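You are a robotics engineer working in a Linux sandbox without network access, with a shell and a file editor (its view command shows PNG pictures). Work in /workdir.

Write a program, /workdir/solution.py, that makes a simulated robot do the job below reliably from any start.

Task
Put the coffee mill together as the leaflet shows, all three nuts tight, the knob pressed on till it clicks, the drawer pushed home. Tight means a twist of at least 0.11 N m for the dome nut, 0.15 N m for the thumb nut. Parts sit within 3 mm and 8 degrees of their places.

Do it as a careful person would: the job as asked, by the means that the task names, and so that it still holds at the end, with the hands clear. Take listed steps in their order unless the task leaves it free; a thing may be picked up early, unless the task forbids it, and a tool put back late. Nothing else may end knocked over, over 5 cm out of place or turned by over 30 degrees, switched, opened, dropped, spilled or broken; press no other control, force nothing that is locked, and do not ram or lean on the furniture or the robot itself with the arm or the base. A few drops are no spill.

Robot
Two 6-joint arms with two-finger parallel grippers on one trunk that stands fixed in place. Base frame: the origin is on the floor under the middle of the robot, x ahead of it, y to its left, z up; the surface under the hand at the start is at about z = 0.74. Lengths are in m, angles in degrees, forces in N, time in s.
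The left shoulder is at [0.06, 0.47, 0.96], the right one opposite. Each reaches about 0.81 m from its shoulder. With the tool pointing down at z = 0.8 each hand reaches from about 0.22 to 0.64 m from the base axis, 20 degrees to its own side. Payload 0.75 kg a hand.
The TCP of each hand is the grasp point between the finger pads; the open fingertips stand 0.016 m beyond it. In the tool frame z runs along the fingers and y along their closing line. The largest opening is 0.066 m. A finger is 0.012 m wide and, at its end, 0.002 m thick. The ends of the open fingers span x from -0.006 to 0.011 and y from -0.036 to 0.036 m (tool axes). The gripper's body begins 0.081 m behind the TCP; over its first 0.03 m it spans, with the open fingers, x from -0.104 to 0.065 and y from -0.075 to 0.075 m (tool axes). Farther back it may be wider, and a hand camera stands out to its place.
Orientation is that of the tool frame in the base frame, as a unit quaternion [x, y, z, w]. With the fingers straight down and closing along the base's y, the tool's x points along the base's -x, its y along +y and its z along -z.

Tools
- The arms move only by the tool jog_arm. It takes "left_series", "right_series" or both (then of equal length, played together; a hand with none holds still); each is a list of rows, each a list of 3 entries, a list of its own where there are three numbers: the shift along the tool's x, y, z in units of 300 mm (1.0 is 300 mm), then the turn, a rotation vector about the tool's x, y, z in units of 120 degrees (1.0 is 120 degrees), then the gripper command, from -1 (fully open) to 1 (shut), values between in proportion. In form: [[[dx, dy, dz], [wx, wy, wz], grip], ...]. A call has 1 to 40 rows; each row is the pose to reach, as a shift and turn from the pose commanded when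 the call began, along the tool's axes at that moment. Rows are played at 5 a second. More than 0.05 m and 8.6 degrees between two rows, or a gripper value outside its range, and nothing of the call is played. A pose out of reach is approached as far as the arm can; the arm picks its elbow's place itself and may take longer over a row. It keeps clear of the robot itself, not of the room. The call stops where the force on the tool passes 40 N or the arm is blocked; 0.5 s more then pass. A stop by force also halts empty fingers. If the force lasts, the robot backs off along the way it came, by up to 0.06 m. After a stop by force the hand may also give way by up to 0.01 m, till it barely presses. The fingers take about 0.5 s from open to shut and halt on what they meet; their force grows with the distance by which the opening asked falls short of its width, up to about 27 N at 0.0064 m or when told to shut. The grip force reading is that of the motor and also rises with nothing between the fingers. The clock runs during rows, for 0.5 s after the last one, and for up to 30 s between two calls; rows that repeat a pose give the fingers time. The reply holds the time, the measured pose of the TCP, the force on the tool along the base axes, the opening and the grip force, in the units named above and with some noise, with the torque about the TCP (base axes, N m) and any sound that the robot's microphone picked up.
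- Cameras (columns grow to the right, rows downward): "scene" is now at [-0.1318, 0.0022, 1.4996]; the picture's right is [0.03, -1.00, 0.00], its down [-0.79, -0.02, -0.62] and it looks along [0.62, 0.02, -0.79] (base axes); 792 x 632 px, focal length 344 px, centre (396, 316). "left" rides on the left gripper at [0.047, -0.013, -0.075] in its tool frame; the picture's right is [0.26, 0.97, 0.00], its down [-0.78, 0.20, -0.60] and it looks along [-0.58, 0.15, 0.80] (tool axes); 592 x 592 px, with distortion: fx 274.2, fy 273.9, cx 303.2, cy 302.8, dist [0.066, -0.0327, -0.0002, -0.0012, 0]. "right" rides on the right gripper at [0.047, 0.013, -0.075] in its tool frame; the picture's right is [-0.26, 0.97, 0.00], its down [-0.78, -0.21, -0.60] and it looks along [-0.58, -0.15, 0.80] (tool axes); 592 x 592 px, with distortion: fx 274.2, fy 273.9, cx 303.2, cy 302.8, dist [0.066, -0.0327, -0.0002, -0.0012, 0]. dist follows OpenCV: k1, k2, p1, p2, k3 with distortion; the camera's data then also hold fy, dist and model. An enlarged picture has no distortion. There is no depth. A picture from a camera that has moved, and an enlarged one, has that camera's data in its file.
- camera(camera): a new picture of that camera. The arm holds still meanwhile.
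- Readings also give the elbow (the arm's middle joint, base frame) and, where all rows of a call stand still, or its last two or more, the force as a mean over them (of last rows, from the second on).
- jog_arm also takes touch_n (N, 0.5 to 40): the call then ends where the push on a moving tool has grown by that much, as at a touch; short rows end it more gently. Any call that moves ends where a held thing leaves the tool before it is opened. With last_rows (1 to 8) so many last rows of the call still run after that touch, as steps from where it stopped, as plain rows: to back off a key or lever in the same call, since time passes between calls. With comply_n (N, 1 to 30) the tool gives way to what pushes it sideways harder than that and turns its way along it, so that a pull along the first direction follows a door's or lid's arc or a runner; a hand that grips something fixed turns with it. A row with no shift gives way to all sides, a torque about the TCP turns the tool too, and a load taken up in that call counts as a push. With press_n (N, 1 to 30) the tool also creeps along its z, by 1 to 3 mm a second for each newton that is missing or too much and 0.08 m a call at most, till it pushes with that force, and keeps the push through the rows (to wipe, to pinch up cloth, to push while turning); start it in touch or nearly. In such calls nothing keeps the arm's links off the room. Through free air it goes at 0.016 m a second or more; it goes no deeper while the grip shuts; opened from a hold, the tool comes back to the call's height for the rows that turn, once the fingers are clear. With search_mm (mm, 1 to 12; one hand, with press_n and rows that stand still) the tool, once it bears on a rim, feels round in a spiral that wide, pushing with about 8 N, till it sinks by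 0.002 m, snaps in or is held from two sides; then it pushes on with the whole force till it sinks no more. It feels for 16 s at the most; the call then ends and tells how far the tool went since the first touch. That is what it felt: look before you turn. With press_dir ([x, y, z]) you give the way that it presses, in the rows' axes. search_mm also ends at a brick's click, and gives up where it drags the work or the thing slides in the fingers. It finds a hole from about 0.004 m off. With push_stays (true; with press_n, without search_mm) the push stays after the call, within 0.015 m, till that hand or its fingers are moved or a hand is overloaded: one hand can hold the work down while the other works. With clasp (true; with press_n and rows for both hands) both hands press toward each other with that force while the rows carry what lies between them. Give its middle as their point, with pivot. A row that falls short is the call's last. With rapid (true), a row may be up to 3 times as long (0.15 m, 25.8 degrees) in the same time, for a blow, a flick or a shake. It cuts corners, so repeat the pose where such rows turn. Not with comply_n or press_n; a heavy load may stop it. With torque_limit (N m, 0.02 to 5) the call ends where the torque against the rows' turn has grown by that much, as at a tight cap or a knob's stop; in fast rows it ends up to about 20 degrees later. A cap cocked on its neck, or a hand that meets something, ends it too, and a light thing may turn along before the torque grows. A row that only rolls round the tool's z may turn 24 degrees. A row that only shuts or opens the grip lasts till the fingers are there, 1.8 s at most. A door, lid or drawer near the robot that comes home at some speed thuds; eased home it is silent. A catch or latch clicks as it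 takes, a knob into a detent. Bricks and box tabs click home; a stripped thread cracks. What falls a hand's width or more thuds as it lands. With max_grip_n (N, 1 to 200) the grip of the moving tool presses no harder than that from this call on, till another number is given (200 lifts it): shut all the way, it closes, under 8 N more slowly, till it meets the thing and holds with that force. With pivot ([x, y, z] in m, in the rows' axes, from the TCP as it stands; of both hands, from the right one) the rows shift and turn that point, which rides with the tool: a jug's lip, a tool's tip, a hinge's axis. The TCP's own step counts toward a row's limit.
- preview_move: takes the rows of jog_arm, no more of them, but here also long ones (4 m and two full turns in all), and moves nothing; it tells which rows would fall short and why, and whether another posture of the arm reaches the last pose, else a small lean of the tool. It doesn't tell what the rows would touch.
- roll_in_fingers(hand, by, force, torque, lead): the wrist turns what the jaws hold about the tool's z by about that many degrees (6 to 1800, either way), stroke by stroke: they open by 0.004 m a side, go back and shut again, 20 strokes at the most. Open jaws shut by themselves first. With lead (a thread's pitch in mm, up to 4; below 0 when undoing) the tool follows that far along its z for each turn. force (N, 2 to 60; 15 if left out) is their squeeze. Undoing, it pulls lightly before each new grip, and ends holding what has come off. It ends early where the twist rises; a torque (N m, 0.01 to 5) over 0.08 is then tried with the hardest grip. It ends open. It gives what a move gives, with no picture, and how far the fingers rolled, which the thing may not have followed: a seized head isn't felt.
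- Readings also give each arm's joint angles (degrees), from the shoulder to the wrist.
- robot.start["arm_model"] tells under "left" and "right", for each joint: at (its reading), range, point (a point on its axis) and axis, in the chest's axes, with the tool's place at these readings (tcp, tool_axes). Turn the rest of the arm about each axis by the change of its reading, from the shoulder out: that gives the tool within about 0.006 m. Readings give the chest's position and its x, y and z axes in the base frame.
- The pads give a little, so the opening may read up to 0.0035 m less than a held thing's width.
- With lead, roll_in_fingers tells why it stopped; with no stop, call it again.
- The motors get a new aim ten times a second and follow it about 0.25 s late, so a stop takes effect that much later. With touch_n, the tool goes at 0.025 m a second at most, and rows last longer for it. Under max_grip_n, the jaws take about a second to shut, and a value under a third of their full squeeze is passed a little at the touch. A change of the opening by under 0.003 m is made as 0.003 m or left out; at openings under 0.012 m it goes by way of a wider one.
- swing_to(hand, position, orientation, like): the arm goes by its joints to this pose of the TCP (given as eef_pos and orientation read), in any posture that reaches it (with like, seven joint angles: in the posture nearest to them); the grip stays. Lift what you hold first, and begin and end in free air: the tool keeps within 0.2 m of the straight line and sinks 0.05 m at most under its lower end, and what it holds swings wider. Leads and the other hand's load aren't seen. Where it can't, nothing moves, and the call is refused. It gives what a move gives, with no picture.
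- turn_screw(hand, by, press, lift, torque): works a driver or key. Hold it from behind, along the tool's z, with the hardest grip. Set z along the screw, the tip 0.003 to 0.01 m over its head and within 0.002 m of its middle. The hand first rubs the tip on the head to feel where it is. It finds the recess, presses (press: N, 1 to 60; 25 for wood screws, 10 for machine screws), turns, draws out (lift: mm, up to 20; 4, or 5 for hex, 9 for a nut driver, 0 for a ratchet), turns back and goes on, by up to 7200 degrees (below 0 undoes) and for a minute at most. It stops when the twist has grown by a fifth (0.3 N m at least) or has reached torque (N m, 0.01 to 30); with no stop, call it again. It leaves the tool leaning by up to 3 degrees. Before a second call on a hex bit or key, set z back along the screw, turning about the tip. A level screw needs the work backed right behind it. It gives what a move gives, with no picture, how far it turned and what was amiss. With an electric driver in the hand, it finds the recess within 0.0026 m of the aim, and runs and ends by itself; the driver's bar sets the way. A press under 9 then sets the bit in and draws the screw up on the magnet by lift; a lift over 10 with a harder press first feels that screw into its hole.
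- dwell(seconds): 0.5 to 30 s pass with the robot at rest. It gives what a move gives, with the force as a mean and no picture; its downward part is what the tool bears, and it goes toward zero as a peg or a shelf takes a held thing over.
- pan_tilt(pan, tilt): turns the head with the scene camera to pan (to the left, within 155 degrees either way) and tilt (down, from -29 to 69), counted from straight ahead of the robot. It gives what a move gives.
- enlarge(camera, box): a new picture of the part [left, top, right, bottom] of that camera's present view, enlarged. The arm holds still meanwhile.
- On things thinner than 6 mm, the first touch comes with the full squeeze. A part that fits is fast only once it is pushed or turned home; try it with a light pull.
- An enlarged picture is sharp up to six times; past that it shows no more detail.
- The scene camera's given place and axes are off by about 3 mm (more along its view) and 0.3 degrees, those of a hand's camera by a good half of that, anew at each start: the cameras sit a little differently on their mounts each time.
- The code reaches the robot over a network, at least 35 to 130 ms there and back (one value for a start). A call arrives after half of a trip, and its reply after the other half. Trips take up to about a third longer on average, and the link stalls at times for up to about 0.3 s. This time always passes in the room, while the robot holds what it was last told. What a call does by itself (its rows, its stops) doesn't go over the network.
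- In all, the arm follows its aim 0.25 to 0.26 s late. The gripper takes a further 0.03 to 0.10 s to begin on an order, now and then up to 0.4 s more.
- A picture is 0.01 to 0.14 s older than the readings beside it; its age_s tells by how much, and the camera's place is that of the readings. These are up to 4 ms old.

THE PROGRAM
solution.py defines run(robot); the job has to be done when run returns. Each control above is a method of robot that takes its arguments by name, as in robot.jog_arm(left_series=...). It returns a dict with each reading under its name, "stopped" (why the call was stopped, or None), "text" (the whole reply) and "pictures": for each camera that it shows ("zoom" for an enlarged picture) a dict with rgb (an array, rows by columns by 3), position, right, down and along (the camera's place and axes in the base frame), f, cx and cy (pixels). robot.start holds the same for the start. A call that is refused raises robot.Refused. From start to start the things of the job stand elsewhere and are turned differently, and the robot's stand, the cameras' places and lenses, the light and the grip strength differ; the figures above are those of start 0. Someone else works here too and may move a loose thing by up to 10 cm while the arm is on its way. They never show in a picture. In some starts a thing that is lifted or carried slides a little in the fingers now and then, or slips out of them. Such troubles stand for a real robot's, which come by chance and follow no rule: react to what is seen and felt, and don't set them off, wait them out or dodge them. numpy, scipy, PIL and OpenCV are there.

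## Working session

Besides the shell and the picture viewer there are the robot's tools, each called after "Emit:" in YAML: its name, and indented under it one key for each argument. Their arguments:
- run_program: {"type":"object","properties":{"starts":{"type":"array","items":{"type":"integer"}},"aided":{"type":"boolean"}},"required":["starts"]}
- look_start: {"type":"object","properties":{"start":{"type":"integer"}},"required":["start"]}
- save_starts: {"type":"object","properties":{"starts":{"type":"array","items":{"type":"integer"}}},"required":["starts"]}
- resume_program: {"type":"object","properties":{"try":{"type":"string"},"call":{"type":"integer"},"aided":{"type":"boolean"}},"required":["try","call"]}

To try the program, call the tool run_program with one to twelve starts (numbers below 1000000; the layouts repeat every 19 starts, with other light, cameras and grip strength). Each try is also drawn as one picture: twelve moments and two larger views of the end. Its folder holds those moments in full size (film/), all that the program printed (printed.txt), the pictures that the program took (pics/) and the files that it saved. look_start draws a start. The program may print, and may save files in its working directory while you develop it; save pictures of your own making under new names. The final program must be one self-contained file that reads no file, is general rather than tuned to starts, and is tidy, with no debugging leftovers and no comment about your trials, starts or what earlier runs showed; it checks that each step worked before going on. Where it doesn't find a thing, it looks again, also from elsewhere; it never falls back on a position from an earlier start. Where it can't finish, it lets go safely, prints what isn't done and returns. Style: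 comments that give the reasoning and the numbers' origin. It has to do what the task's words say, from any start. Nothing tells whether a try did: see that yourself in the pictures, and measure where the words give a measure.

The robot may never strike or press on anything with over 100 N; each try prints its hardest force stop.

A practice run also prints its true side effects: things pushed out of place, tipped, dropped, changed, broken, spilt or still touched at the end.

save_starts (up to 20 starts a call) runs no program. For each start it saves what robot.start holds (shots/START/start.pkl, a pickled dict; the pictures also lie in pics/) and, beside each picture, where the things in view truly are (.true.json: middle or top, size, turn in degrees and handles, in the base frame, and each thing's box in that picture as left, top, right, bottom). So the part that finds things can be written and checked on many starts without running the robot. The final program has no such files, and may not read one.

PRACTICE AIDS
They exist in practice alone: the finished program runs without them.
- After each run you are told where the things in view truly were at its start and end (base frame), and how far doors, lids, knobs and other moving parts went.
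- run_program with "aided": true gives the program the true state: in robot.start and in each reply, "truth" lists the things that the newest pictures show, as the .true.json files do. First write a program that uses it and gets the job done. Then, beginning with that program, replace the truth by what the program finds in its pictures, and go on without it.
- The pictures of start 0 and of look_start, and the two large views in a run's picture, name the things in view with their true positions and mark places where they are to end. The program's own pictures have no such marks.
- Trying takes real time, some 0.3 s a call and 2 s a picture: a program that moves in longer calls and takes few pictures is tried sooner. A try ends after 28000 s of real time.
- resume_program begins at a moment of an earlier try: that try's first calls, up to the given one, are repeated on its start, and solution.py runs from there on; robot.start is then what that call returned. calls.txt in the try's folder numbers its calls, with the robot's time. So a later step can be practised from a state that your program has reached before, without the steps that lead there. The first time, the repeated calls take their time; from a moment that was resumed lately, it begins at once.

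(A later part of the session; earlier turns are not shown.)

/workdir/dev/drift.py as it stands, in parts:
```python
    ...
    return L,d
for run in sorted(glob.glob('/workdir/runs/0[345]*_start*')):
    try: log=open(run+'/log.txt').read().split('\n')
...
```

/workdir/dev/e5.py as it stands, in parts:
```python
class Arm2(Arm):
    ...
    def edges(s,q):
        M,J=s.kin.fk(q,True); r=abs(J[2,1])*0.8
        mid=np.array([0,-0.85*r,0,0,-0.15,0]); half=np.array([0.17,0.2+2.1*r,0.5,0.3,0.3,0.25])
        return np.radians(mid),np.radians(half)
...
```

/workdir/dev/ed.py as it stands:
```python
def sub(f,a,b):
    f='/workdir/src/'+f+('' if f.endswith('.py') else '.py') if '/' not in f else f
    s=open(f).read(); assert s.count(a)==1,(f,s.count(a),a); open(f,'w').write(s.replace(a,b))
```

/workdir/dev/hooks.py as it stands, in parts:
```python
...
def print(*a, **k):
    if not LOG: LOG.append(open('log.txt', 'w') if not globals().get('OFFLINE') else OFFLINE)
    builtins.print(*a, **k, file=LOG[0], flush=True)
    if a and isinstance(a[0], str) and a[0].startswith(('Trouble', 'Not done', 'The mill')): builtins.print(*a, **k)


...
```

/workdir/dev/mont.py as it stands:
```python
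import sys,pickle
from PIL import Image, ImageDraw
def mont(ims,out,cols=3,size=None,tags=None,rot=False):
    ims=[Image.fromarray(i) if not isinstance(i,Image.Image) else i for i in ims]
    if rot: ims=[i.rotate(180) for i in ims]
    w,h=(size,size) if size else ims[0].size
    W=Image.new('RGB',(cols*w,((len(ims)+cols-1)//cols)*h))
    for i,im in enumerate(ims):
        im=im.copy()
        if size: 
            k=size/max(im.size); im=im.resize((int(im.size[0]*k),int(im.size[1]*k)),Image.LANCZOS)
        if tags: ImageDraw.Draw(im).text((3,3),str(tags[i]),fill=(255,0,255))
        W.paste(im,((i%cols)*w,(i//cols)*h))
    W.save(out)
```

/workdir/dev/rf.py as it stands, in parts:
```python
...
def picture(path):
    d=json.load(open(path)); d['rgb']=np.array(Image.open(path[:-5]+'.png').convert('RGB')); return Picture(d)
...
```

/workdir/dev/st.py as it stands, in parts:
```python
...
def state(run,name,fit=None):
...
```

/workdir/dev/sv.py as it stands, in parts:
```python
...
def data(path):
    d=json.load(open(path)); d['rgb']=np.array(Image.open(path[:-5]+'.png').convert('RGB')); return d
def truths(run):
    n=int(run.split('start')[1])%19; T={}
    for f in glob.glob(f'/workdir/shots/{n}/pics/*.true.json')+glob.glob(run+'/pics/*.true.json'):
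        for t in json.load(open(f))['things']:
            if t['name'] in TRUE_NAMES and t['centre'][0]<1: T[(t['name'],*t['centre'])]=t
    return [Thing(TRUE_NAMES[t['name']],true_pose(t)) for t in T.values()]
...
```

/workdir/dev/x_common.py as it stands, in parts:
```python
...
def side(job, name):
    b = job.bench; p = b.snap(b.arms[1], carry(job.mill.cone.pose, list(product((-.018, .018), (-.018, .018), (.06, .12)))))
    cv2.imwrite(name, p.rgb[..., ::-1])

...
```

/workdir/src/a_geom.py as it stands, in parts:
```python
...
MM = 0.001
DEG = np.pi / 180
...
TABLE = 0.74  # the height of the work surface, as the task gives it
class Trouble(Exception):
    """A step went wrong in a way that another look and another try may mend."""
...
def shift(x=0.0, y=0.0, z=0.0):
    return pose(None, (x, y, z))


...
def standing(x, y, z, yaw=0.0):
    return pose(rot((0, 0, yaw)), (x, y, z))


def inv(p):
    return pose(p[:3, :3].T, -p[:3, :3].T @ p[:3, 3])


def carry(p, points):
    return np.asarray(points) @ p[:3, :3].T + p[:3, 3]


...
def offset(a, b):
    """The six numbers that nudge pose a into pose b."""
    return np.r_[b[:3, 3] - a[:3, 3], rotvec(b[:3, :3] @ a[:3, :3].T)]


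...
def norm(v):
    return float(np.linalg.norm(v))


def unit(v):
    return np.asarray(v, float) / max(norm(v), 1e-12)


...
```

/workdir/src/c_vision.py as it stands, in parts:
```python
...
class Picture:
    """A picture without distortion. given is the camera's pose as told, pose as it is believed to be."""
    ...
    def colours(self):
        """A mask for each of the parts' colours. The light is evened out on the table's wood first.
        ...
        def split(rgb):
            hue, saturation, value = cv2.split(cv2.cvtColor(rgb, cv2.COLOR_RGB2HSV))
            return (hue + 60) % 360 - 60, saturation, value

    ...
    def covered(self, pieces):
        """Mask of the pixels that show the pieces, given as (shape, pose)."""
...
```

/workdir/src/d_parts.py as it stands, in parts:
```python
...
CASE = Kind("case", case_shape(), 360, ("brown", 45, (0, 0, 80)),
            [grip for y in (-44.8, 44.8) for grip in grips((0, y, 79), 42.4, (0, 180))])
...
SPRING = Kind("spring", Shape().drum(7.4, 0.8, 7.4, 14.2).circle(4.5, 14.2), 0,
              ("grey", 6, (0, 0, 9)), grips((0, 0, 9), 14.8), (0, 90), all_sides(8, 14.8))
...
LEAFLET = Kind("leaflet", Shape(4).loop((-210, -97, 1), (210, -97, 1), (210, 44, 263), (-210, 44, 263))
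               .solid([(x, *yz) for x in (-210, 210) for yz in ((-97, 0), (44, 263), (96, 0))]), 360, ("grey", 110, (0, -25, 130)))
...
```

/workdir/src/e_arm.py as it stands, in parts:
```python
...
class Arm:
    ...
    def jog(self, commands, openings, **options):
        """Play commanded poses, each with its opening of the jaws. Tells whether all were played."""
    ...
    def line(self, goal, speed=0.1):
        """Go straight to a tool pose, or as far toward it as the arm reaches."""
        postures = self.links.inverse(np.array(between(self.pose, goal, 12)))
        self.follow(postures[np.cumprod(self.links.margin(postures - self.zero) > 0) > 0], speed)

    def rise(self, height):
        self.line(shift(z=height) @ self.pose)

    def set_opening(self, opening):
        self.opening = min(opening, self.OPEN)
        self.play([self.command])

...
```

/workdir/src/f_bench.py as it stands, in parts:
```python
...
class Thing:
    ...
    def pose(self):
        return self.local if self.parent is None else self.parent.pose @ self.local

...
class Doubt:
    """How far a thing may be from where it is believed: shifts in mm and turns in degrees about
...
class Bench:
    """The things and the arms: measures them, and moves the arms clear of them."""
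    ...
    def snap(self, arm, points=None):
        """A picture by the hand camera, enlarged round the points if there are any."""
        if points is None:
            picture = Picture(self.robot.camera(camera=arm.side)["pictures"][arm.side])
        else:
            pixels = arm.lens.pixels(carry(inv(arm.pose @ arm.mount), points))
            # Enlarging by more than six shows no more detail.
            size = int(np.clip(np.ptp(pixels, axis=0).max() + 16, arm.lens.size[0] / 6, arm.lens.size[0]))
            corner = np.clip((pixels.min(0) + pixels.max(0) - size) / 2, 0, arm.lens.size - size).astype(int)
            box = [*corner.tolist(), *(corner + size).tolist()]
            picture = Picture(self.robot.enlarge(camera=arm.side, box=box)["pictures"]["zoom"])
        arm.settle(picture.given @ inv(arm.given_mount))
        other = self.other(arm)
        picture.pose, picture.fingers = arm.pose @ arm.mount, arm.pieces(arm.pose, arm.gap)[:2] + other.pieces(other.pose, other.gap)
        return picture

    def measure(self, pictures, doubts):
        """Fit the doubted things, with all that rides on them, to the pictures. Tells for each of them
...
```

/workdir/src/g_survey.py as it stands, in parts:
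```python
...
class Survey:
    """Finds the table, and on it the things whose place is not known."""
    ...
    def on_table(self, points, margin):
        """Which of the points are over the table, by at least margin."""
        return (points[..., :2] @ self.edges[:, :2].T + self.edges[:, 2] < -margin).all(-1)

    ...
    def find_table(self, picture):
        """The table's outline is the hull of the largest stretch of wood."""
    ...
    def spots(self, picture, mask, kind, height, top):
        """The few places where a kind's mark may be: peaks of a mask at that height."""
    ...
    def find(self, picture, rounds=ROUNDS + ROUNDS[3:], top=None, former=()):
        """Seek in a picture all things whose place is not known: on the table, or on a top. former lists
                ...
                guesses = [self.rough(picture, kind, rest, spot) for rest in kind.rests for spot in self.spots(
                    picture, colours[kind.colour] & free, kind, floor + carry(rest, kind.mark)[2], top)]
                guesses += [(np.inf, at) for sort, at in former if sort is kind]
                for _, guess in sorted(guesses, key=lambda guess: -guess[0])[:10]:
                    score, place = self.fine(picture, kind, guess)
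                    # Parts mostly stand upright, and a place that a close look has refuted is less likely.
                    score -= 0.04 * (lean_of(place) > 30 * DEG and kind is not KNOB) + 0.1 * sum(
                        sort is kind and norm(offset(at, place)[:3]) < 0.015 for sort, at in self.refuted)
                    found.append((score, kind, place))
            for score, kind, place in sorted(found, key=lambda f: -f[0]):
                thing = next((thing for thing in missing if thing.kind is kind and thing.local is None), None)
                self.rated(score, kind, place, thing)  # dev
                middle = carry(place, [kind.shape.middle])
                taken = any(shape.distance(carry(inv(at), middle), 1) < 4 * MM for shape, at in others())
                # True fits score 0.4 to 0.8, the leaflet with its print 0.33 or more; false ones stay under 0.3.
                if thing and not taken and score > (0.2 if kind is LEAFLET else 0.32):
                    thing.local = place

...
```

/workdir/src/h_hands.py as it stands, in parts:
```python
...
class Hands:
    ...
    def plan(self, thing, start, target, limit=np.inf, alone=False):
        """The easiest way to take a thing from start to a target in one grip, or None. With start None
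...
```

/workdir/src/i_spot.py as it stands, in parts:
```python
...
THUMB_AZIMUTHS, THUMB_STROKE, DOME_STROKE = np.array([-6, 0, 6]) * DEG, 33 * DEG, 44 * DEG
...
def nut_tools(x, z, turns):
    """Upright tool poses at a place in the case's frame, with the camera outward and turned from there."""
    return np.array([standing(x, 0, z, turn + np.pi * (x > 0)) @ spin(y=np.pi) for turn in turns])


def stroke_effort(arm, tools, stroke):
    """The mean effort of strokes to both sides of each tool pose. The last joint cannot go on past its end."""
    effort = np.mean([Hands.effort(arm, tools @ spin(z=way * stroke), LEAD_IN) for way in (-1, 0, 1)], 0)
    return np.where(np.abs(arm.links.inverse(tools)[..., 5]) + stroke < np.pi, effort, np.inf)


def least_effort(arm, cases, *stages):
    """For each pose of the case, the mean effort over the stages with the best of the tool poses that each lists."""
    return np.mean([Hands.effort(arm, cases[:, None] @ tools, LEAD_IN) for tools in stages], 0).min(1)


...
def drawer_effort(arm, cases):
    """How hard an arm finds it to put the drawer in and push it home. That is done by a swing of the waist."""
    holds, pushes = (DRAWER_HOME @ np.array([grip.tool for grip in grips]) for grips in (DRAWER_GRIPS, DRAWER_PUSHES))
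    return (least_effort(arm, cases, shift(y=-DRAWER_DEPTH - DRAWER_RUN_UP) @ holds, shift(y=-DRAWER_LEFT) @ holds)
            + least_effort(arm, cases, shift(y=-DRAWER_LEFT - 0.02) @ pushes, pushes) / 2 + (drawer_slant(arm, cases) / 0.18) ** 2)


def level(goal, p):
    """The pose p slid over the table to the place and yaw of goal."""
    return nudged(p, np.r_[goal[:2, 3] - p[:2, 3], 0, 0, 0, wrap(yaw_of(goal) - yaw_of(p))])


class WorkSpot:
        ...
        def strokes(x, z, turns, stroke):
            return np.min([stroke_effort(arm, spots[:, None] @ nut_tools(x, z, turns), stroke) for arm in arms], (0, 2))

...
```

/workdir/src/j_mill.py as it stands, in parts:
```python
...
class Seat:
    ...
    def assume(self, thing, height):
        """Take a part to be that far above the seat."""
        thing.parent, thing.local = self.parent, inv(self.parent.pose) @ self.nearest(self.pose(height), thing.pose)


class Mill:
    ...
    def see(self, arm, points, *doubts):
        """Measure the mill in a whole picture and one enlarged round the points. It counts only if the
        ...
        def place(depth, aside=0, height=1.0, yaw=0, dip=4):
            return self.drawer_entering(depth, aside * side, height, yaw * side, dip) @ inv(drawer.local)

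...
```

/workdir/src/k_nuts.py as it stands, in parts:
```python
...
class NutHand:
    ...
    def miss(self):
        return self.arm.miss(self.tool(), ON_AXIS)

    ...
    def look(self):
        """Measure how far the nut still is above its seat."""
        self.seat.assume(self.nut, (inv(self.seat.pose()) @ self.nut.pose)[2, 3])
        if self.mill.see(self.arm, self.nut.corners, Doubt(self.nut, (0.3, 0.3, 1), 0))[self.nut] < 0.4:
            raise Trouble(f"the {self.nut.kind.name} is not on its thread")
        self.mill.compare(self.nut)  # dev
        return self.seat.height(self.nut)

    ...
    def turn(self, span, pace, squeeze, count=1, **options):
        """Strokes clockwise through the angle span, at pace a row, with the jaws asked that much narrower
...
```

```bash
cd /workdir && cp -r src dev/old/src_ctx10a && cat dev/p1.py | cut -c1-220 | head -70; cat dev/dry.sh; cat > dev/cm.py <<'E'
from st import *
import builtins; print=builtins.print
job=state('050_start40','s01'); arms=job.bench.arms
rows=[]
for yaw in range(135,226,15):
  for x in np.arange(.28,.43,.02):
    for y in np.arange(-.15,.151,.03):
        S=standing(x,y,TABLE,yaw*DEG)[None]
        out=[];tot=0;tot2=0
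        for nx in (-.07,.07):
            T=S[:,None]@nut_tools(nx,.111,THUMB_AZIMUTHS); best=[]
            for a in arms:
                e=stroke_effort(a,T,THUMB_STROKE).min(); r=unit(T[0,1,:2,3]-a.links.shoulder[:2]); ang=np.degrees(np.arccos(abs(r@T[0,1,:2,1])))
                best.append((e+2*max(1-ang/40,0),e,a.side[0],ang))
            b=min(best); out.append(f'{b[2]} e{b[1]:.1f} a{b[3]:.0f}'); tot+=b[0]; tot2+=min(k[1] for k in best)
        dome=[stroke_effort(a,S[:,None]@nut_tools(0,.185,np.arange(0,360,30)*DEG),DOME_STROKE).min() for a in arms]
        dr=[drawer_effort(a,S)[0] for a in arms]
        small = shift(z=0.176) @ np.array([grip.tool for grip in SPRING.grips])
        sm=[min(least_effort(a,S,small)[0],3) for a in arms]
        c=tot+min(dome)+min(dr)+sum(sm)
        rows.append((c,c-tot+tot2,yaw,round(x,2),round(y,2),out,np.round(dome,1),np.round(dr,1),np.round(sm,1),job.survey.on_table(carry(S[0],CASE.shape.corners),.003).all()))
for r in sorted([r for r in rows if r[-1]],key=lambda r:r[0])[:32]: print('%.1f %.1f'%r[:2],*r[2:])
print(job.survey.edges[np.argsort(job.survey.edges[:,0])[:2]])
E
cd dev && python cm.py
```

```text
# kinematic dry run of the whole job on the saved layouts
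import sys,json,glob,io as _io
OFFLINE=sys.stdout if '-v' in sys.argv else _io.StringIO()
exec(''.join(open(f).read() for f in sorted(glob.glob('/workdir/src/*.py')))+open('/workdir/dev/hooks.py').read())
say=builtins.print
class Fake:
    class Refused(Exception): pass
    def __init__(s,n): s.start=pickle.load(open(f'/workdir/shots/{n}/start.pkl','rb')); s.calls=0; s.t=0; s.truth=[]; s.width={'left':0,'right':0}; s.cmd={}; s.open={'left':.066,'right':.066}; s.worst=(1,'')
    def reply(s):
        r={'text':'heard: snap' if getattr(s,'pressing',0) else '' ,'stopped':None}
        for a in s.bench.arms:
            c=s.cmd.setdefault(a.side,a.read); q=a.links.inverse(c)
            assert np.isfinite(q).all()
            r.update({a.side+'_joint angles':np.insert(q/DEG,2,0),a.side+'_finger_gap':max(s.open[a.side],s.width[a.side]),a.side+'_wrist_force':[0,0,0],a.side+'_torque':[0,0,0.3],a.side+'_orientation':Rotation.from_matr
        s.calls+=1; return r
    def jog_arm(s,left_series=None,right_series=None,**o):
        side='left' if left_series else 'right'; rows=left_series or right_series; assert 0<len(rows)<=40
        s.pressing='press_n' in o; s.reply(); c0=last=s.cmd[side]
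        for d,w,g in rows:
            c=c0@pose(rot(np.array(w)*120*DEG),np.array(d)*.3); st=inv(last)@c; rv=rotvec(st)
            assert norm(st[:3,3])<=.05 and (norm(rv)<8.6*DEG or norm(rv)<24*DEG and norm(rv[:2])<1e-4 and norm(st[:3,3])<1e-4),(st,rv/DEG)
            last=c
        s.cmd[side]=last; s.open[side]=(1-g)*.033; s.t+=len(rows)*.2+.6
        if s.open[side]>s.width[side]: s.width[side]=0
        return s.reply()
    def swing_to(s,hand,position,orientation,like): s.cmd[hand]=pose(Rotation.from_quat(orientation).as_matrix(),position); s.t+=.9; return s.reply()
Arm.STICKING=Arm.STICKING*0; Arm.fit_mount=lambda s,p:s.given_mount
Bench.snap=lambda s,arm,points=None:None
Bench.shown=lambda s,*a:1.
Bench.measure=lambda s,p,d:{t:1. for t in s.things}
Bench.evidence=lambda s,p,shape,places,but:np.eye(len(places))[15 if shape is SQUARE else 0]*50
Mill.checkpoint=lambda s,n:None
Job.look_round=lambda s:None
def _rec(s): raise SystemExit
_tr=Bench.travel
def tr(s,arm,tool,alone=True):
    try: _tr(s,arm,tool,alone)
    except Trouble:
        o=s.other(arm); ob=s.obstacles(arm)+o.body(o.posture,o.gap)
        say('   TRAVEL',[f.name for f in traceback.extract_stack()][-5:],(arm.posture/DEG).round(),(arm.links.inverse(tool)/DEG).round(),[[round(min(s.clearance(arm,q+arm.SHOULDER*r*DEG,max(arm.gap,arm.opening),ob,.05))*
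Bench.travel=tr
Job.recover=_rec
_pick=Hands.pick
def pick(s,thing,plan):
    s.bench.robot.width[plan.arm.side]=0; so=plan.arm.set_opening
    def f(o): s.bench.robot.width[plan.arm.side]=plan.grip.width; so(o)
    plan.arm.set_opening=f; _pick(s,thing,plan); del plan.arm.set_opening
    OUT.append(f'{thing.kind.name.split()[0]}:{plan.arm.side[0]}{plan.cost:.1f}/{180-lean_of(plan.goal@plan.grip.tool)/DEG:.0f}')
Hands.pick=pick
_turn=NutHand.turn
def turn(s,span,pace,squeeze,count=1,**o):
    _turn(s,span,pace,squeeze,count,**o)
    if o: s.seat.assume(s.nut,0); return np.inf
    s.mill.cone.local=s.mill.cone.local@spin(z=-span); return 0
NutHand.turn=turn
_ph=Nuts.plan_hold
def ph(s,*a):
    r=_ph(s,*a); OUT.append(f'[{r[0].side[0]} az{r[1]/DEG:.0f} dir{(r[2]+yaw_of(s.mill.case.pose))/DEG%360:.0f} tilt{180-lean_of(r[3].tool)/DEG:.0f} up{int(r[3].tool[2,0]>0)}]'); return r
Nuts.plan_hold=ph
def layout(n):
    r=Fake(n); job=Job(r); r.bench=job.bench; T={}
    for f in glob.glob(f'/workdir/shots/{n}/pics/*.true.json'):
        for t in json.load(open(f))['things']:
            if t['name'] in TRUE_NAMES and t['centre'][0]<1: T[(t['name'],*t['centre'])]=t
    for t in T.values():
        th=next((th for th in job.bench.things if th.kind is TRUE_NAMES[t['name']] and th.local is None),None)
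        if th and th.kind is not LEAFLET: th.local=true_pose(t)
    edge=.295 if n in (6,11) else .15 if n in (4,5,7) else .245
    job.survey.edges=np.array([[-1,0,edge],[1,0,-.9],[0,1,-.7],[0,-1,-.6]])
    for th in job.survey.missing:
cd /workdir
(timeout 570 python dev/p1.py 0 2 4 6 8 10 12 14 16 18 > /tmp/o1 2>&1 &  timeout 570 python dev/p1.py 1 3 5 7 9 11 13 15 17 > /tmp/o2 2>&1; wait); cat /tmp/o1 /tmp/o2 | grep -v "The mill" | sed -E 's/ [a-z]+:[lr](0|1)\.[0-9]\/[0-9]+/./g'
7.0 5.2 135 0.36 -0.03 ['r e0.7 a3', 'l e0.1 a74'] [inf 0.3] [3.9 inf] [0.3 0.1] True
7.1 5.7 150 0.36 -0.03 ['r e0.9 a12', 'l e0.1 a57'] [inf 0.3] [4.1 inf] [0.3 0.1] True
7.2 5.9 150 0.38 -0.03 ['r e1.1 a13', 'l e0.1 a59'] [inf 0.5] [3.8 inf] [0.3 0.1] True
7.4 6.2 150 0.38 -0.06 ['r e1.0 a15', 'l e0.3 a58'] [inf 0.1] [4.1 inf] [0.6 0.1] True
7.6 6.3 150 0.36 -0.06 ['r e0.9 a14', 'l e0.2 a56'] [inf 0.1] [4.4 inf] [0.5 0. ] True
7.6 5.8 135 0.36 0.0 ['r e0.7 a5', 'l e0.1 a76'] [1.2 1.2] [3.6 inf] [0.1 0.1] True
7.6 6.0 135 0.36 0.03 ['r e1.2 a7', 'l e0.1 a78'] [0.3 inf] [4.1 inf] [0.1 0.3] True
7.7 6.4 150 0.4 -0.06 ['r e1.1 a17', 'l e0.6 a59'] [inf 0.3] [3.9 inf] [0.6 0.1] True
8.0 6.8 150 0.4 -0.03 ['r e1.5 a15', 'l e0.1 a61'] [inf 1.1] [3.5 inf] [0.5 0.1] True
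8.1 6.6 150 0.36 0.0 ['r e1.3 a10', 'l e0.1 a59'] [1.2 1.2] [3.8 inf] [0.1 0.1] True
8.9 7.2 150 0.36 -0.09 ['r e1.0 a16', 'l e1.1 a55'] [inf 0.1] [4.9 inf] [0.6 0. ] True
9.0 7.3 135 0.38 0.03 ['r e2.0 a6', 'l e0.1 a80'] [0.5 inf] [4.4 inf] [0.1 0.3] True
9.2 7.6 150 0.36 0.03 ['r e3.4 a8', 'l e0.1 a61'] [0.3 inf] [3.6 inf] [0.1 0.3] True
9.7 7.3 150 0.38 -0.09 ['r e1.0 a18', 'l e1.8 a56'] [inf 0.1] [4.8 inf] [0.8 0. ] True
10.6 8.9 150 0.42 -0.06 ['r e1.4 a18', 'l e1.1 a61'] [inf 0.6] [5.6 inf] [0.7 0.1] True
10.9 9.5 150 0.38 0.0 ['r e1.9 a11', 'l e0.1 a61'] [3.5 3.4] [3.5 inf] [0.3 0.3] True
11.0 11.0 165 0.36 0.06 ['l e3.4 a56', 'l e0.2 a46'] [0.1 inf] [6.8 inf] [0.  0.5] True
11.2 9.4 135 0.38 0.0 ['r e0.9 a4', 'l e0.1 a78'] [3.5 3.4] [4.4 inf] [0.3 0.3] True
11.5 10.3 150 0.42 -0.03 ['r e2.5 a16', 'l e0.2 a63'] [inf 3.4] [3.4 inf] [0.6 0.3] True
12.3 9.3 150 0.36 -0.12 ['r e1.0 a19', 'r e0.5 a2'] [inf 0.1] [6.6 inf] [1. 0.] True
12.3 12.3 180 0.42 0.15 ['l e2.3 a53', 'l e0.2 a42'] [0.1 inf] [7.7 inf] [0.  1.9] True
12.3 12.3 180 0.4 0.15 ['l e2.0 a52', 'l e0.2 a40'] [0.1 inf] [8.4 inf] [0.  1.6] True
12.6 11.9 165 0.38 -0.03 ['r e1.9 a28', 'l e0.2 a43'] [inf 0.5] [8.9 inf] [0.3 0.1] True
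12.6 11.9 165 0.36 -0.03 ['r e1.4 a26', 'l e0.2 a41'] [inf 0.3] [9.7 inf] [0.3 0.1] True
12.8 12.7 180 0.38 0.15 ['l e1.7 a51', 'l e0.2 a38'] [0.1 inf] [9.1 inf] [0.  1.5] True
12.9 12.9 165 0.36 0.03 ['l e4.4 a54', 'l e0.2 a44'] [0.3 inf] [7.7 inf] [0.1 0.3] True
13.0 13.0 180 0.42 0.12 ['l e1.9 a51', 'l e0.2 a40'] [0.1 inf] [9.2 inf] [0.  1.5] True
13.0 10.2 150 0.4 -0.09 ['r e1.0 a19', 'r e0.5 a4'] [inf 0.1] [7.5 inf] [1. 0.] True
13.2 13.1 180 0.4 0.12 ['l e1.6 a50', 'l e0.2 a38'] [0.1 inf] [9.9 inf] [0.  1.2] True
13.3 12.3 165 0.38 -0.06 ['r e1.3 a30', 'l e0.8 a41'] [inf 0.1] [9.8 inf] [0.6 0.1] True
13.4 12.0 165 0.4 -0.06 ['r e1.7 a31', 'l e1.3 a43'] [inf 0.3] [9.1 inf] [0.6 0.1] True
13.5 13.3 180 0.36 0.15 ['l e1.6 a49', 'l e0.3 a36'] [0.1 inf] [9.9 inf] [0.  1.4] True
[[-1.   0.   0.2]
 [-1.  -0.   0.2]]/workdir/dev/cm.py:21: RuntimeWarning: invalid value encountered in scalar subtract
  rows.append((c,c-tot+tot2,yaw,round(x,2),round(y,2),out,np.round(dome,1),np.round(dr,1),np.round(sm,1),job.survey.on_table(carry(S[0],CASE.shape.corners),.003).all()))
```

```bash
cd /workdir && cat > dev/lf.py <<'E'
from sv import *
import builtins; print=builtins.print
def mosaic(run):
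    whole=data(run+'/pics/'+sorted(f for f in os.listdir(run+'/pics') if f.endswith('scene.json'))[1]); tiles=[data(f) for f in sorted(glob.glob(run+'/pics/*zoom.json'))[:8]]
    out=[]
    for t in tiles:
        x,y=int(round(whole['cx']-t['cx']/4)),int(round(whole['cy']-t['cy']/4))
        small=cv2.resize(t['rgb'],None,fx=.25,fy=.25,interpolation=cv2.INTER_AREA).astype(float); ref=whole['rgb'][y:y+158,x:x+198]
        gain=np.median(((ref+1.)/(small+1)).reshape(-1,3)[small.mean(2).ravel()>=np.median(small.mean(2))],0)
        out.append(np.clip(t['rgb']*gain,0,255).astype(np.uint8))
    return Picture({**tiles[0],'rgb':np.vstack([np.hstack(out[:4]),np.hstack(out[4:])])}),Picture(whole)
if __name__=='__main__':
    m,w=mosaic('/workdir/runs/050_start43')
    g=m.colours()['grey']
    a=cv2.resize(m.rgb,None,fx=.4,fy=.4,interpolation=cv2.INTER_AREA); b=cv2.resize(np.uint8(g)*255,None,fx=.4,fy=.4,interpolation=cv2.INTER_AREA)
    im=np.vstack([a,np.dstack([b]*3)]); im=np.hstack([im,np.pad(w.rgb,((0,im.shape[0]-632),(0,0),(0,0)))])
    cv2.imwrite('/tmp/m.png',im[...,::-1])
E
cd dev && python lf.py; grep "rated leaf" ../runs/050_start43/log.txt | head
```

```text
  rated leaflet 0.38 [1027.6  564.3] 0 -90
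```

View /tmp/m.png

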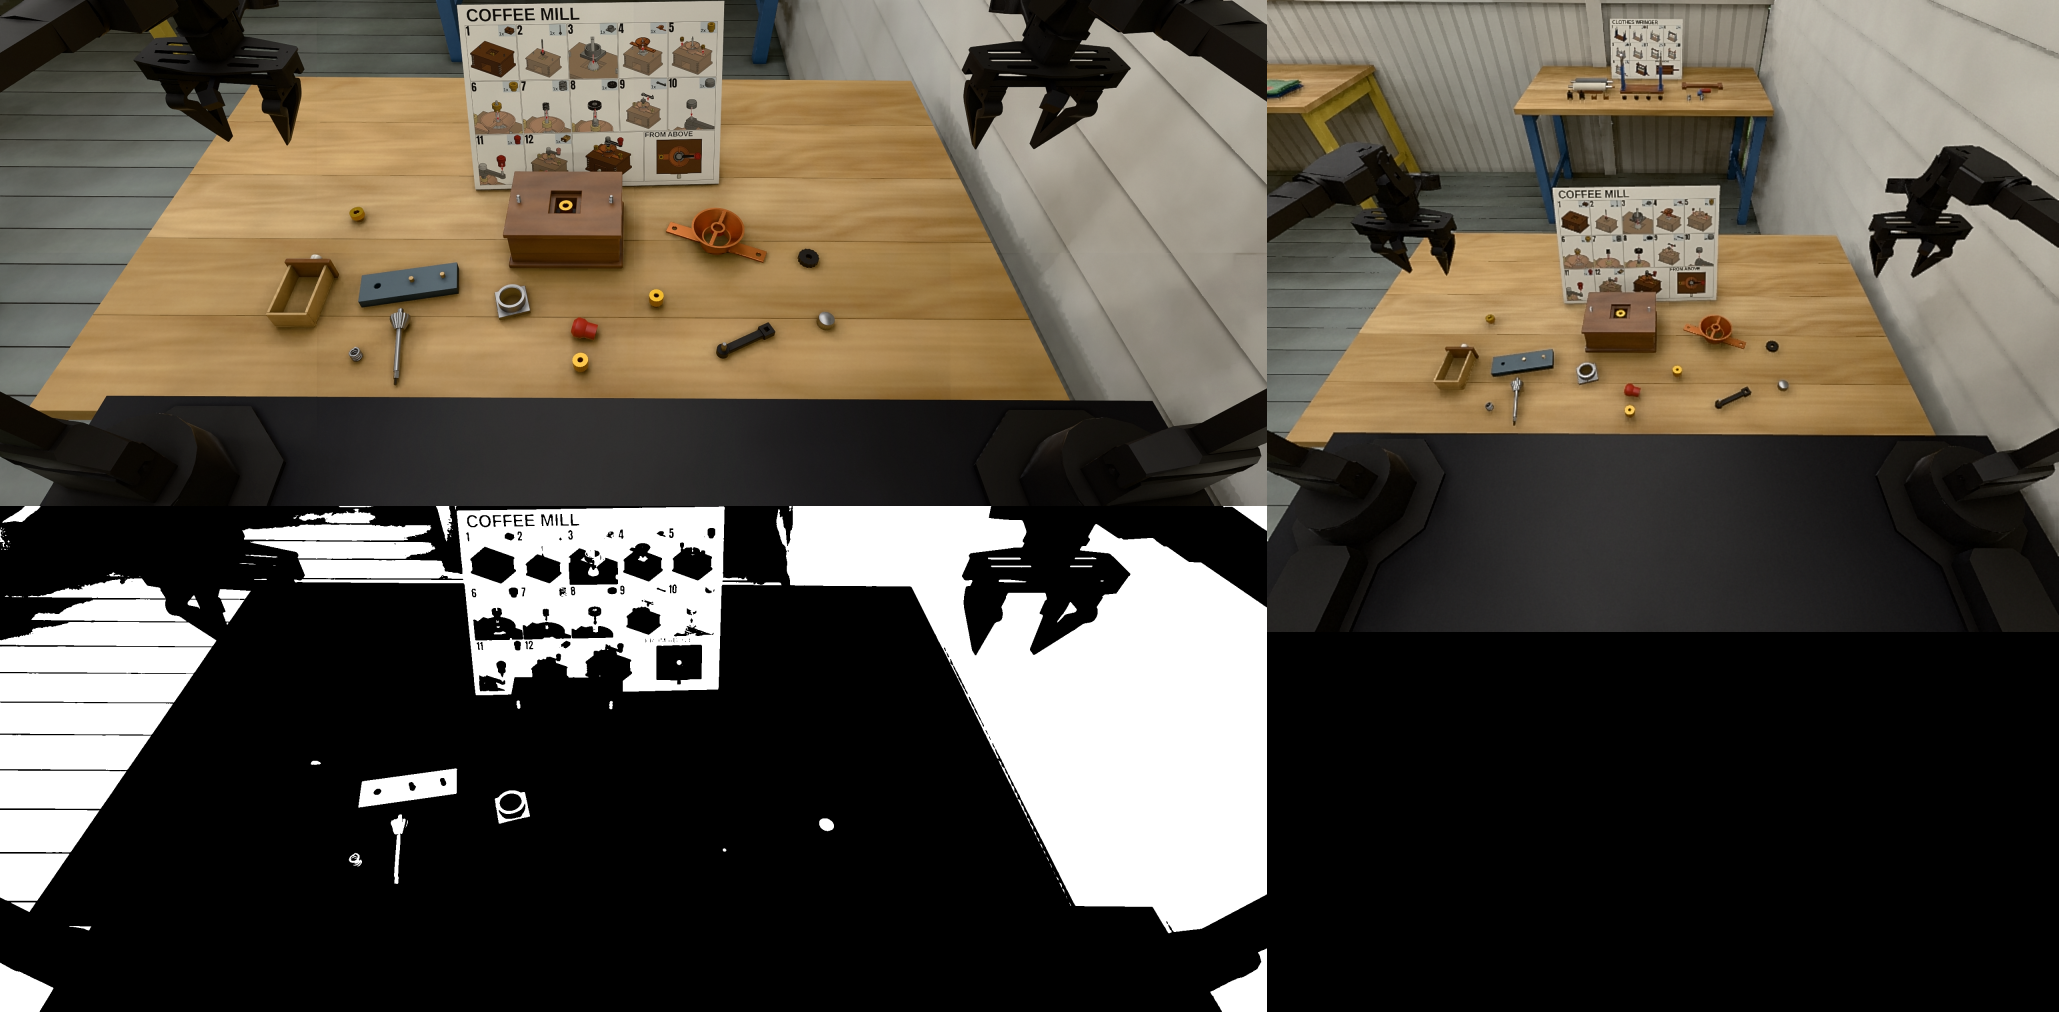

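```bash
cd /workdir && cat dev/ed.py && cat > /tmp/e1.py <<'E'
import sys; sys.path.insert(0,'/workdir/dev')
from ed import sub
sub('g_survey','''                    found.append((score, kind, place))
''','''                    if kind is LEAFLET:
                        # Unlike the grey floor boards, it stands on the table and hides the wood behind it.
                        score -= colours["wood"][picture.covered([(kind.shape, place)]) > 0].mean() + ~self.on_table(place[:3, 3], 0.03)
                    found.append((score, kind, place))
''')
sub('g_survey','''                # True fits score 0.4 to 0.8, the leaflet with its print 0.33 or more; false ones stay under 0.3.
                if thing and not taken and score > (0.2 if kind is LEAFLET else 0.32):''','''                # True fits score 0.4 to 0.8 and false ones under 0.3. The leaflet's print, and the parts on
                # the case, are edges that go unexplained; but nothing else is as large as these two.
                if thing and not taken and score > (0.15 if kind in (LEAFLET, CASE) else 0.32):''')
E
python /tmp/e1.py && cat > dev/lf2.py <<'E'
from lf import *
import builtins,time; print=builtins.print
runs=[r for r in sorted(glob.glob('/workdir/runs/0[345]*_start*')) if os.path.exists(r+'/pics/007_scene.png') and os.path.exists(r+'/pics/015_zoom.png')]
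k=int(sys.argv[1])
class B: pass
for run in runs[::-1][k::2]:
    m,w=mosaic(run)
    b=Bench.__new__(Bench); b.arms=[]; b.robot=B(); b.robot.start={'pictures':{'scene':{'position':w.pose[:3,3]}}}
    for s in (1,-1):
        a=B(); a.links=B(); a.links.shoulder=np.array([.06,.47*s,.96]); b.arms.append(a)
    s=Survey(b); s.find_table(m); R=[]
    Survey.rated=lambda self,score,kind,place,thing:R.append((score,kind,place))
    s.find(m,s.ROUNDS[:2]); T=truths(run); out=[]
    for kind in (LEAFLET,CASE):
        t=[t for t in T if t.kind is kind]
        if not t: out.append('?'); continue
        d=[(sc,norm(p[:2,3]-t[0].pose[:2,3])) for sc,kk,p in R if kk is kind]
        out.append(f"{kind.name} true {max([sc for sc,e in d if e<.03],default=-9):.2f} false {max([sc for sc,e in d if e>=.03],default=-9):.2f}")
    print(run.split('/')[-1],*out,flush=True)
E
cd dev && (timeout 280 python lf2.py 0 > /tmp/o1 2>&1 & timeout 280 python lf2.py 1 > /tmp/o2 2>&1; wait); cat /tmp/o1 /tmp/o2
```

```text
def sub(f,a,b):
    f='/workdir/src/'+f+('' if f.endswith('.py') else '.py') if '/' not in f else f
    s=open(f).read(); assert s.count(a)==1,(f,s.count(a),a); open(f,'w').write(s.replace(a,b))
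050_start54 ? case true 0.53 false 0.15
050_start40 ? case true 0.57 false 0.13
041_start17 ? case true 0.49 false 0.14
040_start18 ? case true 0.51 false 0.18
040_start10 ? case true 0.54 false 0.15
038_start5 leaflet true 0.28 false -0.57 case true 0.61 false 0.17
037_start6 ? case true 0.59 false 0.16
037_start3 ? case true 0.50 false 0.19
036_start5 leaflet true 0.28 false -0.57 case true 0.60 false 0.17
035_start3 ? case true 0.50 false 0.19
035_start0 ? case true 0.56 false 0.07
034_start29 ? case true 0.51 false 0.13
034_start27 ? case true 0.57 false 0.10
034_start25 ? case true 0.56 false 0.14
034_start21 ? case true 0.57 false 0.15
033_start19 ? case true 0.58 false 0.08
050_start43 leaflet true 0.21 false -0.58 case true 0.64 false 0.18
041_start18 ? case true 0.51 false 0.15
041_start10 ? case true 0.54 false 0.15
040_start17 ? case true 0.50 false 0.14
038_start6 ? case true 0.60 false 0.17
038_start10 ? case true 0.54 false 0.15
037_start5 leaflet true 0.28 false -0.57 case true 0.60 false 0.17
036_start6 ? case true 0.60 false 0.17
035_start8 ? case true 0.51 false 0.11
035_start2 ? case true 0.59 false 0.16
034_start30 ? case true 0.53 false 0.14
034_start28 ? case true 0.57 false 0.11
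034_start26 leaflet true 0.31 false -1.02 case true 0.48 false 0.08
034_start24 leaflet true 0.30 false -0.58 case true 0.52 false 0.18
034_start20 ? case true 0.44 false 0.12
```

```bash
cd /workdir && grep -h "rated case\|=== \(s0[5-9]\|s1\|dome\)" runs/050_start40/log.txt | cut -c1-60 | tr '\n' ';'; echo; grep -H "rated case" runs/04[01]*/log.txt | cut -c1-80 | tr '\n' ';'; echo; cd dev; sed -i "s/if not t: out.append('?'); continue/if not t: out.append(' '.join(f'{sc:.2f}@{p[0,3]:.2f},{p[1,3]:.2f},{yaw_of(p)\/DEG:.0f}' for sc,kk,p in [r for r in R if r[1] is kind][:3])); continue/" lf2.py;  (timeout 280 python lf2.py 0 > /tmp/o1 2>&1 & timeout 280 python lf2.py 1 > /tmp/o2 2>&1; wait); cat /tmp/o1 /tmp/o2 | cut -c1-85
```

```text
  rated case 0.57 [475.4 103.3] 0 176;=== s05 at call 283 t 347.4 cpu 56;  rated case 0.35 [400.5 -21.4] 0 136;=== s06 at call 437 t 649.3 cpu 84;=== s07 at call 543 t 865.6 cpu 99;=== s08 at call 604 t 928.1 cpu 109;=== s09 at call 650 t 980.1 cpu 120;=== s10 at call 698 t 1031.4 cpu 131;=== s11 at call 748 t 1095.9 cpu 148;=== dome_on at call 787 t 1142.8 cpu 163;  rated case 0.33 [401.2 -18.8] 0 136;=== dome_on at call 807 t 1170.2 cpu 174;  rated case 0.33 [401.2 -18.9] 0 136;=== dome_on at call 827 t 1197.2 cpu 186;  rated case 0.33 [401.  -18.8] 0 136;=== dome_on at call 847 t 1223.9 cpu 196;
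runs/040_start1/log.txt:  rated case 0.54 [373.1  16.6] 0 111;runs/040_start1/log.txt:  rated case 0.5 [355.8  30.1] 0 48;runs/040_start1/log.txt:  rated case 0.32 [357.3  30. ] 0 48;runs/040_start1/log.txt:  rated case 0.33 [357.3  29.9] 0 48;runs/040_start10/log.txt:  rated case 0.54 [487.8  74.5] 0 -150;runs/040_start10/log.txt:  rated case 0.35 [382.7 -26.5] 0 141;runs/040_start10/log.txt:  rated case 0.35 [382.7 -26.5] 0 141;runs/040_start17/log.txt:  rated case 0.5 [509.8  83.1] 0 -92;runs/040_start17/log.txt:  rated case 0.28 [363.7  28.3] 0 138;runs/040_start17/log.txt:  rated case 0.28 [363.7  28.4] 0 138;runs/040_start17/log.txt:  rated case 0.27 [363.7  28.3] 0 138;runs/040_start18/log.txt:  rated case 0.51 [495.7  89.8] 0 155;runs/040_start18/log.txt:  rated case 0.35 [427.6 119.9] 0 -14;runs/041_start1/log.txt:  rated case 0.53 [373.1  16.5] 0 111;runs/041_start1/log.txt:  rated case 0.29 [367.7  34.2] 0 35;runs/041_start10/log.txt:  rated case 0.54 [487.7  74.4] 0 -150;runs/041_start10/log.txt:  rated case 0.51 [372.6 -26.7] 0 -23;runs/041_start10/log.txt:  rated case 0.4 [375.7 -22.1] 0 -22;runs/041_start10/log.txt:  rated case 0.39 [375.7 -22.1] 0 -22;runs/041_start17/log.txt:  rated case 0.49 [509.7  82.9] 0 -92;runs/041_start17/log.txt:  rated case 0.25 [365.  28.] 0 138;runs/041_start18/log.txt:  rated case 0.51 [495.8  89.8] 0 155;
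050_start54 0.33@0.79,0.04,-94 -0.51@0.55,0.24,-88 case true 0.53 false 0.15
050_start40 0.28@0.77,0.16,-79 case true 0.57 false 0.13
041_start17 0.29@0.77,0.00,-94 -0.64@0.32,0.34,-90 case true 0.49 false 0.14
040_start18 0.31@0.82,0.14,-85 -0.35@0.89,0.65,-147 -0.69@1.12,-0.51,-92 case true 0.
040_start10 0.36@0.79,0.00,-89 -0.55@0.55,0.27,-90 case true 0.54 false 0.15
038_start5 leaflet true 0.28 false -0.57 case true 0.61 false 0.17
037_start6 0.33@0.79,0.15,-90 -0.64@1.11,0.66,-90 -0.78@1.10,-0.51,-93 case true 0.59
037_start3 0.31@0.80,0.09,-76 -0.59@0.55,0.37,-87 case true 0.50 false 0.19
036_start5 leaflet true 0.28 false -0.57 case true 0.60 false 0.17
035_start3 0.31@0.80,0.09,-76 -0.59@0.55,0.37,-87 case true 0.50 false 0.19
035_start0 0.21@0.81,0.05,-90 -0.71@0.54,0.28,-98 case true 0.56 false 0.07
034_start29 0.31@0.79,0.00,-88 -0.54@0.54,0.27,-92 case true 0.51 false 0.13
034_start27 0.34@0.77,0.02,-83 -0.59@0.55,0.39,-90 case true 0.57 false 0.10
034_start25 0.32@0.80,0.16,-90 0.02@0.95,0.15,-96 -0.17@0.38,0.73,-89 case true 0.56 
034_start21 0.32@0.78,0.17,-78 -0.96@0.45,0.84,-23 case true 0.57 false 0.15
033_start19 0.27@0.79,0.06,-90 -0.76@0.50,0.30,-104 case true 0.58 false 0.08
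050_start43 leaflet true 0.21 false -0.58 case true 0.64 false 0.18
041_start18 0.30@0.82,0.14,-85 -0.33@0.89,0.65,-147 -0.69@1.12,-0.51,-92 case true 0.
041_start10 0.35@0.79,0.00,-89 -0.55@0.55,0.27,-90 case true 0.54 false 0.15
040_start17 0.29@0.77,0.00,-94 -0.63@0.35,0.26,-90 case true 0.50 false 0.14
038_start6 0.33@0.79,0.15,-90 -0.63@1.11,0.66,-91 -0.77@1.10,-0.51,-93 case true 0.60
038_start10 0.36@0.79,0.00,-89 -0.55@0.55,0.27,-90 case true 0.54 false 0.15
037_start5 leaflet true 0.28 false -0.57 case true 0.60 false 0.17
036_start6 0.33@0.79,0.15,-90 -0.63@1.11,0.66,-90 -0.76@1.10,-0.51,-93 case true 0.60
035_start8 0.32@0.77,0.02,-81 -0.55@0.55,0.26,-87 case true 0.51 false 0.11
035_start2 0.29@0.78,0.16,-79 case true 0.59 false 0.16
034_start30 0.36@0.77,0.11,-96 0.12@0.91,0.09,-97 -0.69@1.11,0.61,-90 case true 0.53 
034_start28 0.27@0.77,0.03,-84 -0.54@0.54,0.27,-90 case true 0.57 false 0.11
034_start26 leaflet true 0.31 false -1.02 case true 0.48 false 0.08
034_start24 leaflet true 0.30 false -0.58 case true 0.52 false 0.18
034_start20 0.43@0.76,0.14,-88 case true 0.44 false 0.12
```

```bash
cd /workdir && cat > /tmp/e2.py <<'E'
import sys; sys.path.insert(0,'/workdir/dev')
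from ed import sub
sub('g_survey','''score > (0.15 if kind in (LEAFLET, CASE) else 0.32):''','''score > {LEAFLET: 0.1, CASE: 0.21}.get(kind, 0.32):''')
sub('g_survey','''        self.find(picture, self.ROUNDS[:2])
''','''        former = [(thing.kind, inv(bench.scene_error) @ at) for thing, at in loose.items()]
        self.find(picture, self.ROUNDS[:2], former=former)
''')
sub('g_survey','''        self.find(picture, former=[(thing.kind, inv(bench.scene_error) @ at) for thing, at in loose.items()])
''','''        self.find(picture, former=former)
''')
sub('j_mill','''        found = self.bench.measure([self.bench.snap(arm), self.bench.snap(arm, points)], self.doubts(*doubts))
        if found[self.case] < 0.45:
            for thing, local in before.items():
                thing.local = local
            raise Trouble("the case is not where it was seen")
        return found
''','''        pictures = [self.bench.snap(arm), self.bench.snap(arm, points)]
        for pushed in (False, True):
            if pushed:
                # The case slides at about 4 N, so the hand may have pushed it along.
                self.bench.measure(pictures[:1], [Doubt(self.case, (7, 7, 1), (0, 0, 4))])
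            found = self.bench.measure(pictures, self.doubts(*doubts))
            if found[self.case] > 0.45 + 0.15 * pushed:
                return found
            for thing, local in before.items():
                thing.local = local
        raise Trouble("the case is not where it was seen")
''')
sub('k_nuts','''        """Measure how far the nut still is above its seat."""
        self.seat.assume(self.nut, (inv(self.seat.pose()) @ self.nut.pose)[2, 3])
        if self.mill.see(self.arm, self.nut.corners, Doubt(self.nut, (0.3, 0.3, 1), 0))[self.nut] < 0.4:
''','''        """Measure how far the nut still is above its seat, and where the strokes have shuffled the case."""
        case = self.mill.case
        self.seat.assume(self.nut, (inv(self.seat.pose()) @ self.nut.pose)[2, 3])
        doubts = Doubt(case, (3.5, 3.5, 2), (0.5, 0.5, 2), self.nut.pose[:3, 3]), Doubt(self.nut, (0.3, 0.3, 1), 0)
        if self.mill.see(self.arm, self.nut.corners, *doubts)[self.nut] < 0.4:
''')
sub('k_nuts','''            if abs(self.miss()[2]) > self.leeway:
                print('settle', self.miss() / MM)  # dev
                if self.miss()[2] > 0:
                    arm.rise(self.miss()[2] + 0.012)
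''','''            aside, low = norm(self.miss()[:2]) > 3 * MM, self.miss()[2]
            if aside or abs(low) > self.leeway:
                print('settle', self.miss() / MM)  # dev
                if aside or low > 0:
                    arm.rise(max(low, 0) + 0.012)
''')
sub('k_nuts','''        if arm.jog(*zip(*rows[:40]), **options) and count > 1:
            self.trim = np.clip(self.trim + 0.6 * self.miss(), -6 * MM, 6 * MM)
''','''        played = arm.jog(*zip(*rows[:40]), **options)
''')
sub('k_nuts',''''end', round(self.miss()[2] / MM, 1))  # dev
        arm.set_opening(self.loose)
''',''''end', self.miss() / MM)  # dev
        arm.set_opening(self.loose)
        if played and count > 1:
            self.trim = np.clip(self.trim + 0.6 * self.miss(), -4 * MM, 4 * MM)
''')
sub('k_nuts','''        height = self.seat.height(self.nut)
        for _ in range(10):
            # Five strokes move it by about 0.6 mm.
            for _ in range(3):
                resists = self.turn(2 * self.stroke * way, self.FAST, self.LIGHT, 5, torque_limit=0.12) > 0.13
                if resists:
                    break
                self.seat.assume(self.nut, min(self.seat.height(self.nut) - 0.6 * MM * way, self.seat.rest))
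            before, height = height, self.look()
            if resists and height < self.SEATED or (before - height) * way < 0.5 * MM and not resists:
                break
        return height
''','''        heights = [self.seat.height(self.nut)]
        for _ in range(24):
            resists = self.turn(2 * self.stroke * way, self.FAST, self.LIGHT, 5, torque_limit=0.12) > 0.13
            if not resists:
                # Five strokes move it by about 0.6 mm.
                self.seat.assume(self.nut, min(heights[-1] - 0.6 * MM * way, self.seat.rest))
            heights.append(self.look())
            stuck = len(heights) > 4 and (heights[-5] - heights[-1]) * way < 0.5 * MM
            if stuck or resists and heights[-1] < self.SEATED:
                break
        return heights[-1]
''')
sub('i_spot','''        def strokes(x, z, turns, stroke):
            return np.min([stroke_effort(arm, spots[:, None] @ nut_tools(x, z, turns), stroke) for arm in arms], (0, 2))

        arms = self.bench.arms
        costs = sum(strokes(x, 0.111, THUMB_AZIMUTHS, THUMB_STROKE) for x in (-0.07, 0.07))
        costs += strokes(0, 0.185, np.arange(0, 360, 30) * DEG, DOME_STROKE)
''','''        def strokes(cases, x, z, turns, stroke):
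            return np.min([stroke_effort(arm, cases[:, None] @ nut_tools(x, z, turns), stroke) for arm in arms], (0, 2))

        arms = self.bench.arms
        costs = sum(strokes(spots, x, 0.111, THUMB_AZIMUTHS, THUMB_STROKE) for x in (-0.07, 0.07))
        # The strokes on the far thumb nut shuffle the case outward, by up to 25 mm.
        costs += sum(strokes(shift(x) @ spots, 0, 0.185, np.arange(0, 360, 30) * DEG, DOME_STROKE) for x in (0, 0.025)) / 2
''')
sub('i_spot','''            for _ in range(3):
                # The case turns less than the hand, so it is measured and the rest is made up.
                plan.arm.line(level(plan.goal, case.pose) @ inv(case.local), 0.06)
''','''            lag = np.zeros(2)
            for _ in range(3):
                # The case turns less than the hand, and the hand trails its command. Both are made up for.
                plan.arm.line(shift(*lag) @ level(plan.goal, case.pose) @ inv(case.local), 0.06)
''')
sub('i_spot','''                if abs(offset(case.pose, plan.goal)[5]) < 4 * DEG:
                    break
''','''                miss = offset(case.pose, plan.goal)
                print('slid', miss[:2] / MM, round(miss[5] / DEG))  # dev
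                if abs(miss[5]) < 4 * DEG and norm(miss[:2]) < 10 * MM:
                    break
                lag = np.clip(lag + 0.6 * miss[:2], -0.012, 0.012)
''')
E
python /tmp/e2.py && sed -n 20,45p dev/rf.py | cut -c1-250; grep -n "fit 5[2-4] " runs/050_start40/log.txt | cut -c1-330
```

```text
    for side,P,gap in d['arms']:
        a=A(); a.side,a.pose,a.local,a.gap=side,P,P,gap; b.arms.append(a)
    b.things=[Thing(KINDS[k],l) for k,l,_ in d['things']]
    for t,(_,_,p) in zip(b.things,d['things']): t.parent=None if p is None else b.things[p] if isinstance(p,int) else b.arms[p=='right']
    b.robot=type('R',(),dict(pics=0,calls=0,t=0,truth=d['truth']))()
    doubts=[]
    for i,axes,spread,pivot,x in d['doubts']:
        D=Doubt.__new__(Doubt); D.thing,D.axes,D.spread,D.pivot,D.x=b.things[i],axes,spread,pivot,x; doubts.append(D)
    b.the=lambda k,n=0:[t for t in b.things if t.kind is k][n]
    return b,pics,doubts,d
def applied(doubts):
    for D in doubts: D.thing.local=D.local(D.x)
def overlay(b,p,only=None,k=1):
    im=cv2.resize(p.rgb,None,fx=k,fy=k,interpolation=cv2.INTER_CUBIC); back=inv(p.pose)
    hands=[(s,lambda x,at=back@at:at,.3*MM) for s,at in p.fingers]
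    for t in b.placed:
        if only and t.kind not in only: continue
        s=Sight(p,t.kind.shape,lambda x,t=t:back@t.pose,[(o.kind.shape,lambda x,o=o:back@o.pose,.4*MM) for o in b.placed if o is not t]+hands)
        s.sample(None)
        for u in np.rint((p.pixels(carry(back@t.pose,s.points))+.5)*k-.5).astype(int): im[max(u[1],0):u[1]+2,max(u[0],0):u[0]+2]=(0,255,0)
    return im
def show(b,pics,out='/tmp/a.png',**k): mont([overlay(b,p,**k) for p in pics],out,len(pics))
def truth(d): return [(t['name'],t['centre'],t['yaw'],t['tilt'],t['foot_top_z']) for t in d['truth']]
def sights_of(b,pictures,doubts):
    ends=np.cumsum([len(d.spread) for d in doubts]); slots={d.thing:(d,slice(e-len(d.spread),e)) for d,e in zip(doubts,ends)}
    def where(t,x):
359: fit 52 call 344 t 445.1: case [ 3.9 -4.4 0.4] [-0.  0.1 -1.2]; cone burr [0. 0. 0.] [0. 0. 0.]; thumb nut [ 0.3 0. -0.1] [0. 0. 0.] | case:0.94(320)/1.00(4) hopper:0.96(167)/0.39(38) ring:1.00(10)/1.00(4) thumb:0.89(131)/0.78(264) cone:0.00(0)/0.00(0)
377: fit 53 call 363 t 495.9: case [ 3.2 -1.8 -0.3] [-0.  0. -1.1]; cone burr [0. 0. 0.] [0. 0. 0.]; thumb nut [ 0.4 -0. -0.1] [0. 0. 0.] | case:0.93(322)/0.43(7) hopper:0.92(169)/0.42(57) ring:1.00(9)/0.00(0) thumb:0.90(127)/0.77(283) cone:0.00(0)/0.00(0)
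388: fit 54 call 375 t 542.6: case [ 4. -5.4 -0.8] [ 0. -0.2 -0.4]; cone burr [ 0. 0. -0.] [-0.4 0.1 0. ]; thumb nut [-0.  0.  0.4] [0. 0. 0.] | case:0.28(340)/0.00(0) hopper:0.48(326)/0.05(42) ring:0.23(13)/0.00(0) thumb:0.90(137)/0.73(238) cone:0.16(50)/0.00(0)
```

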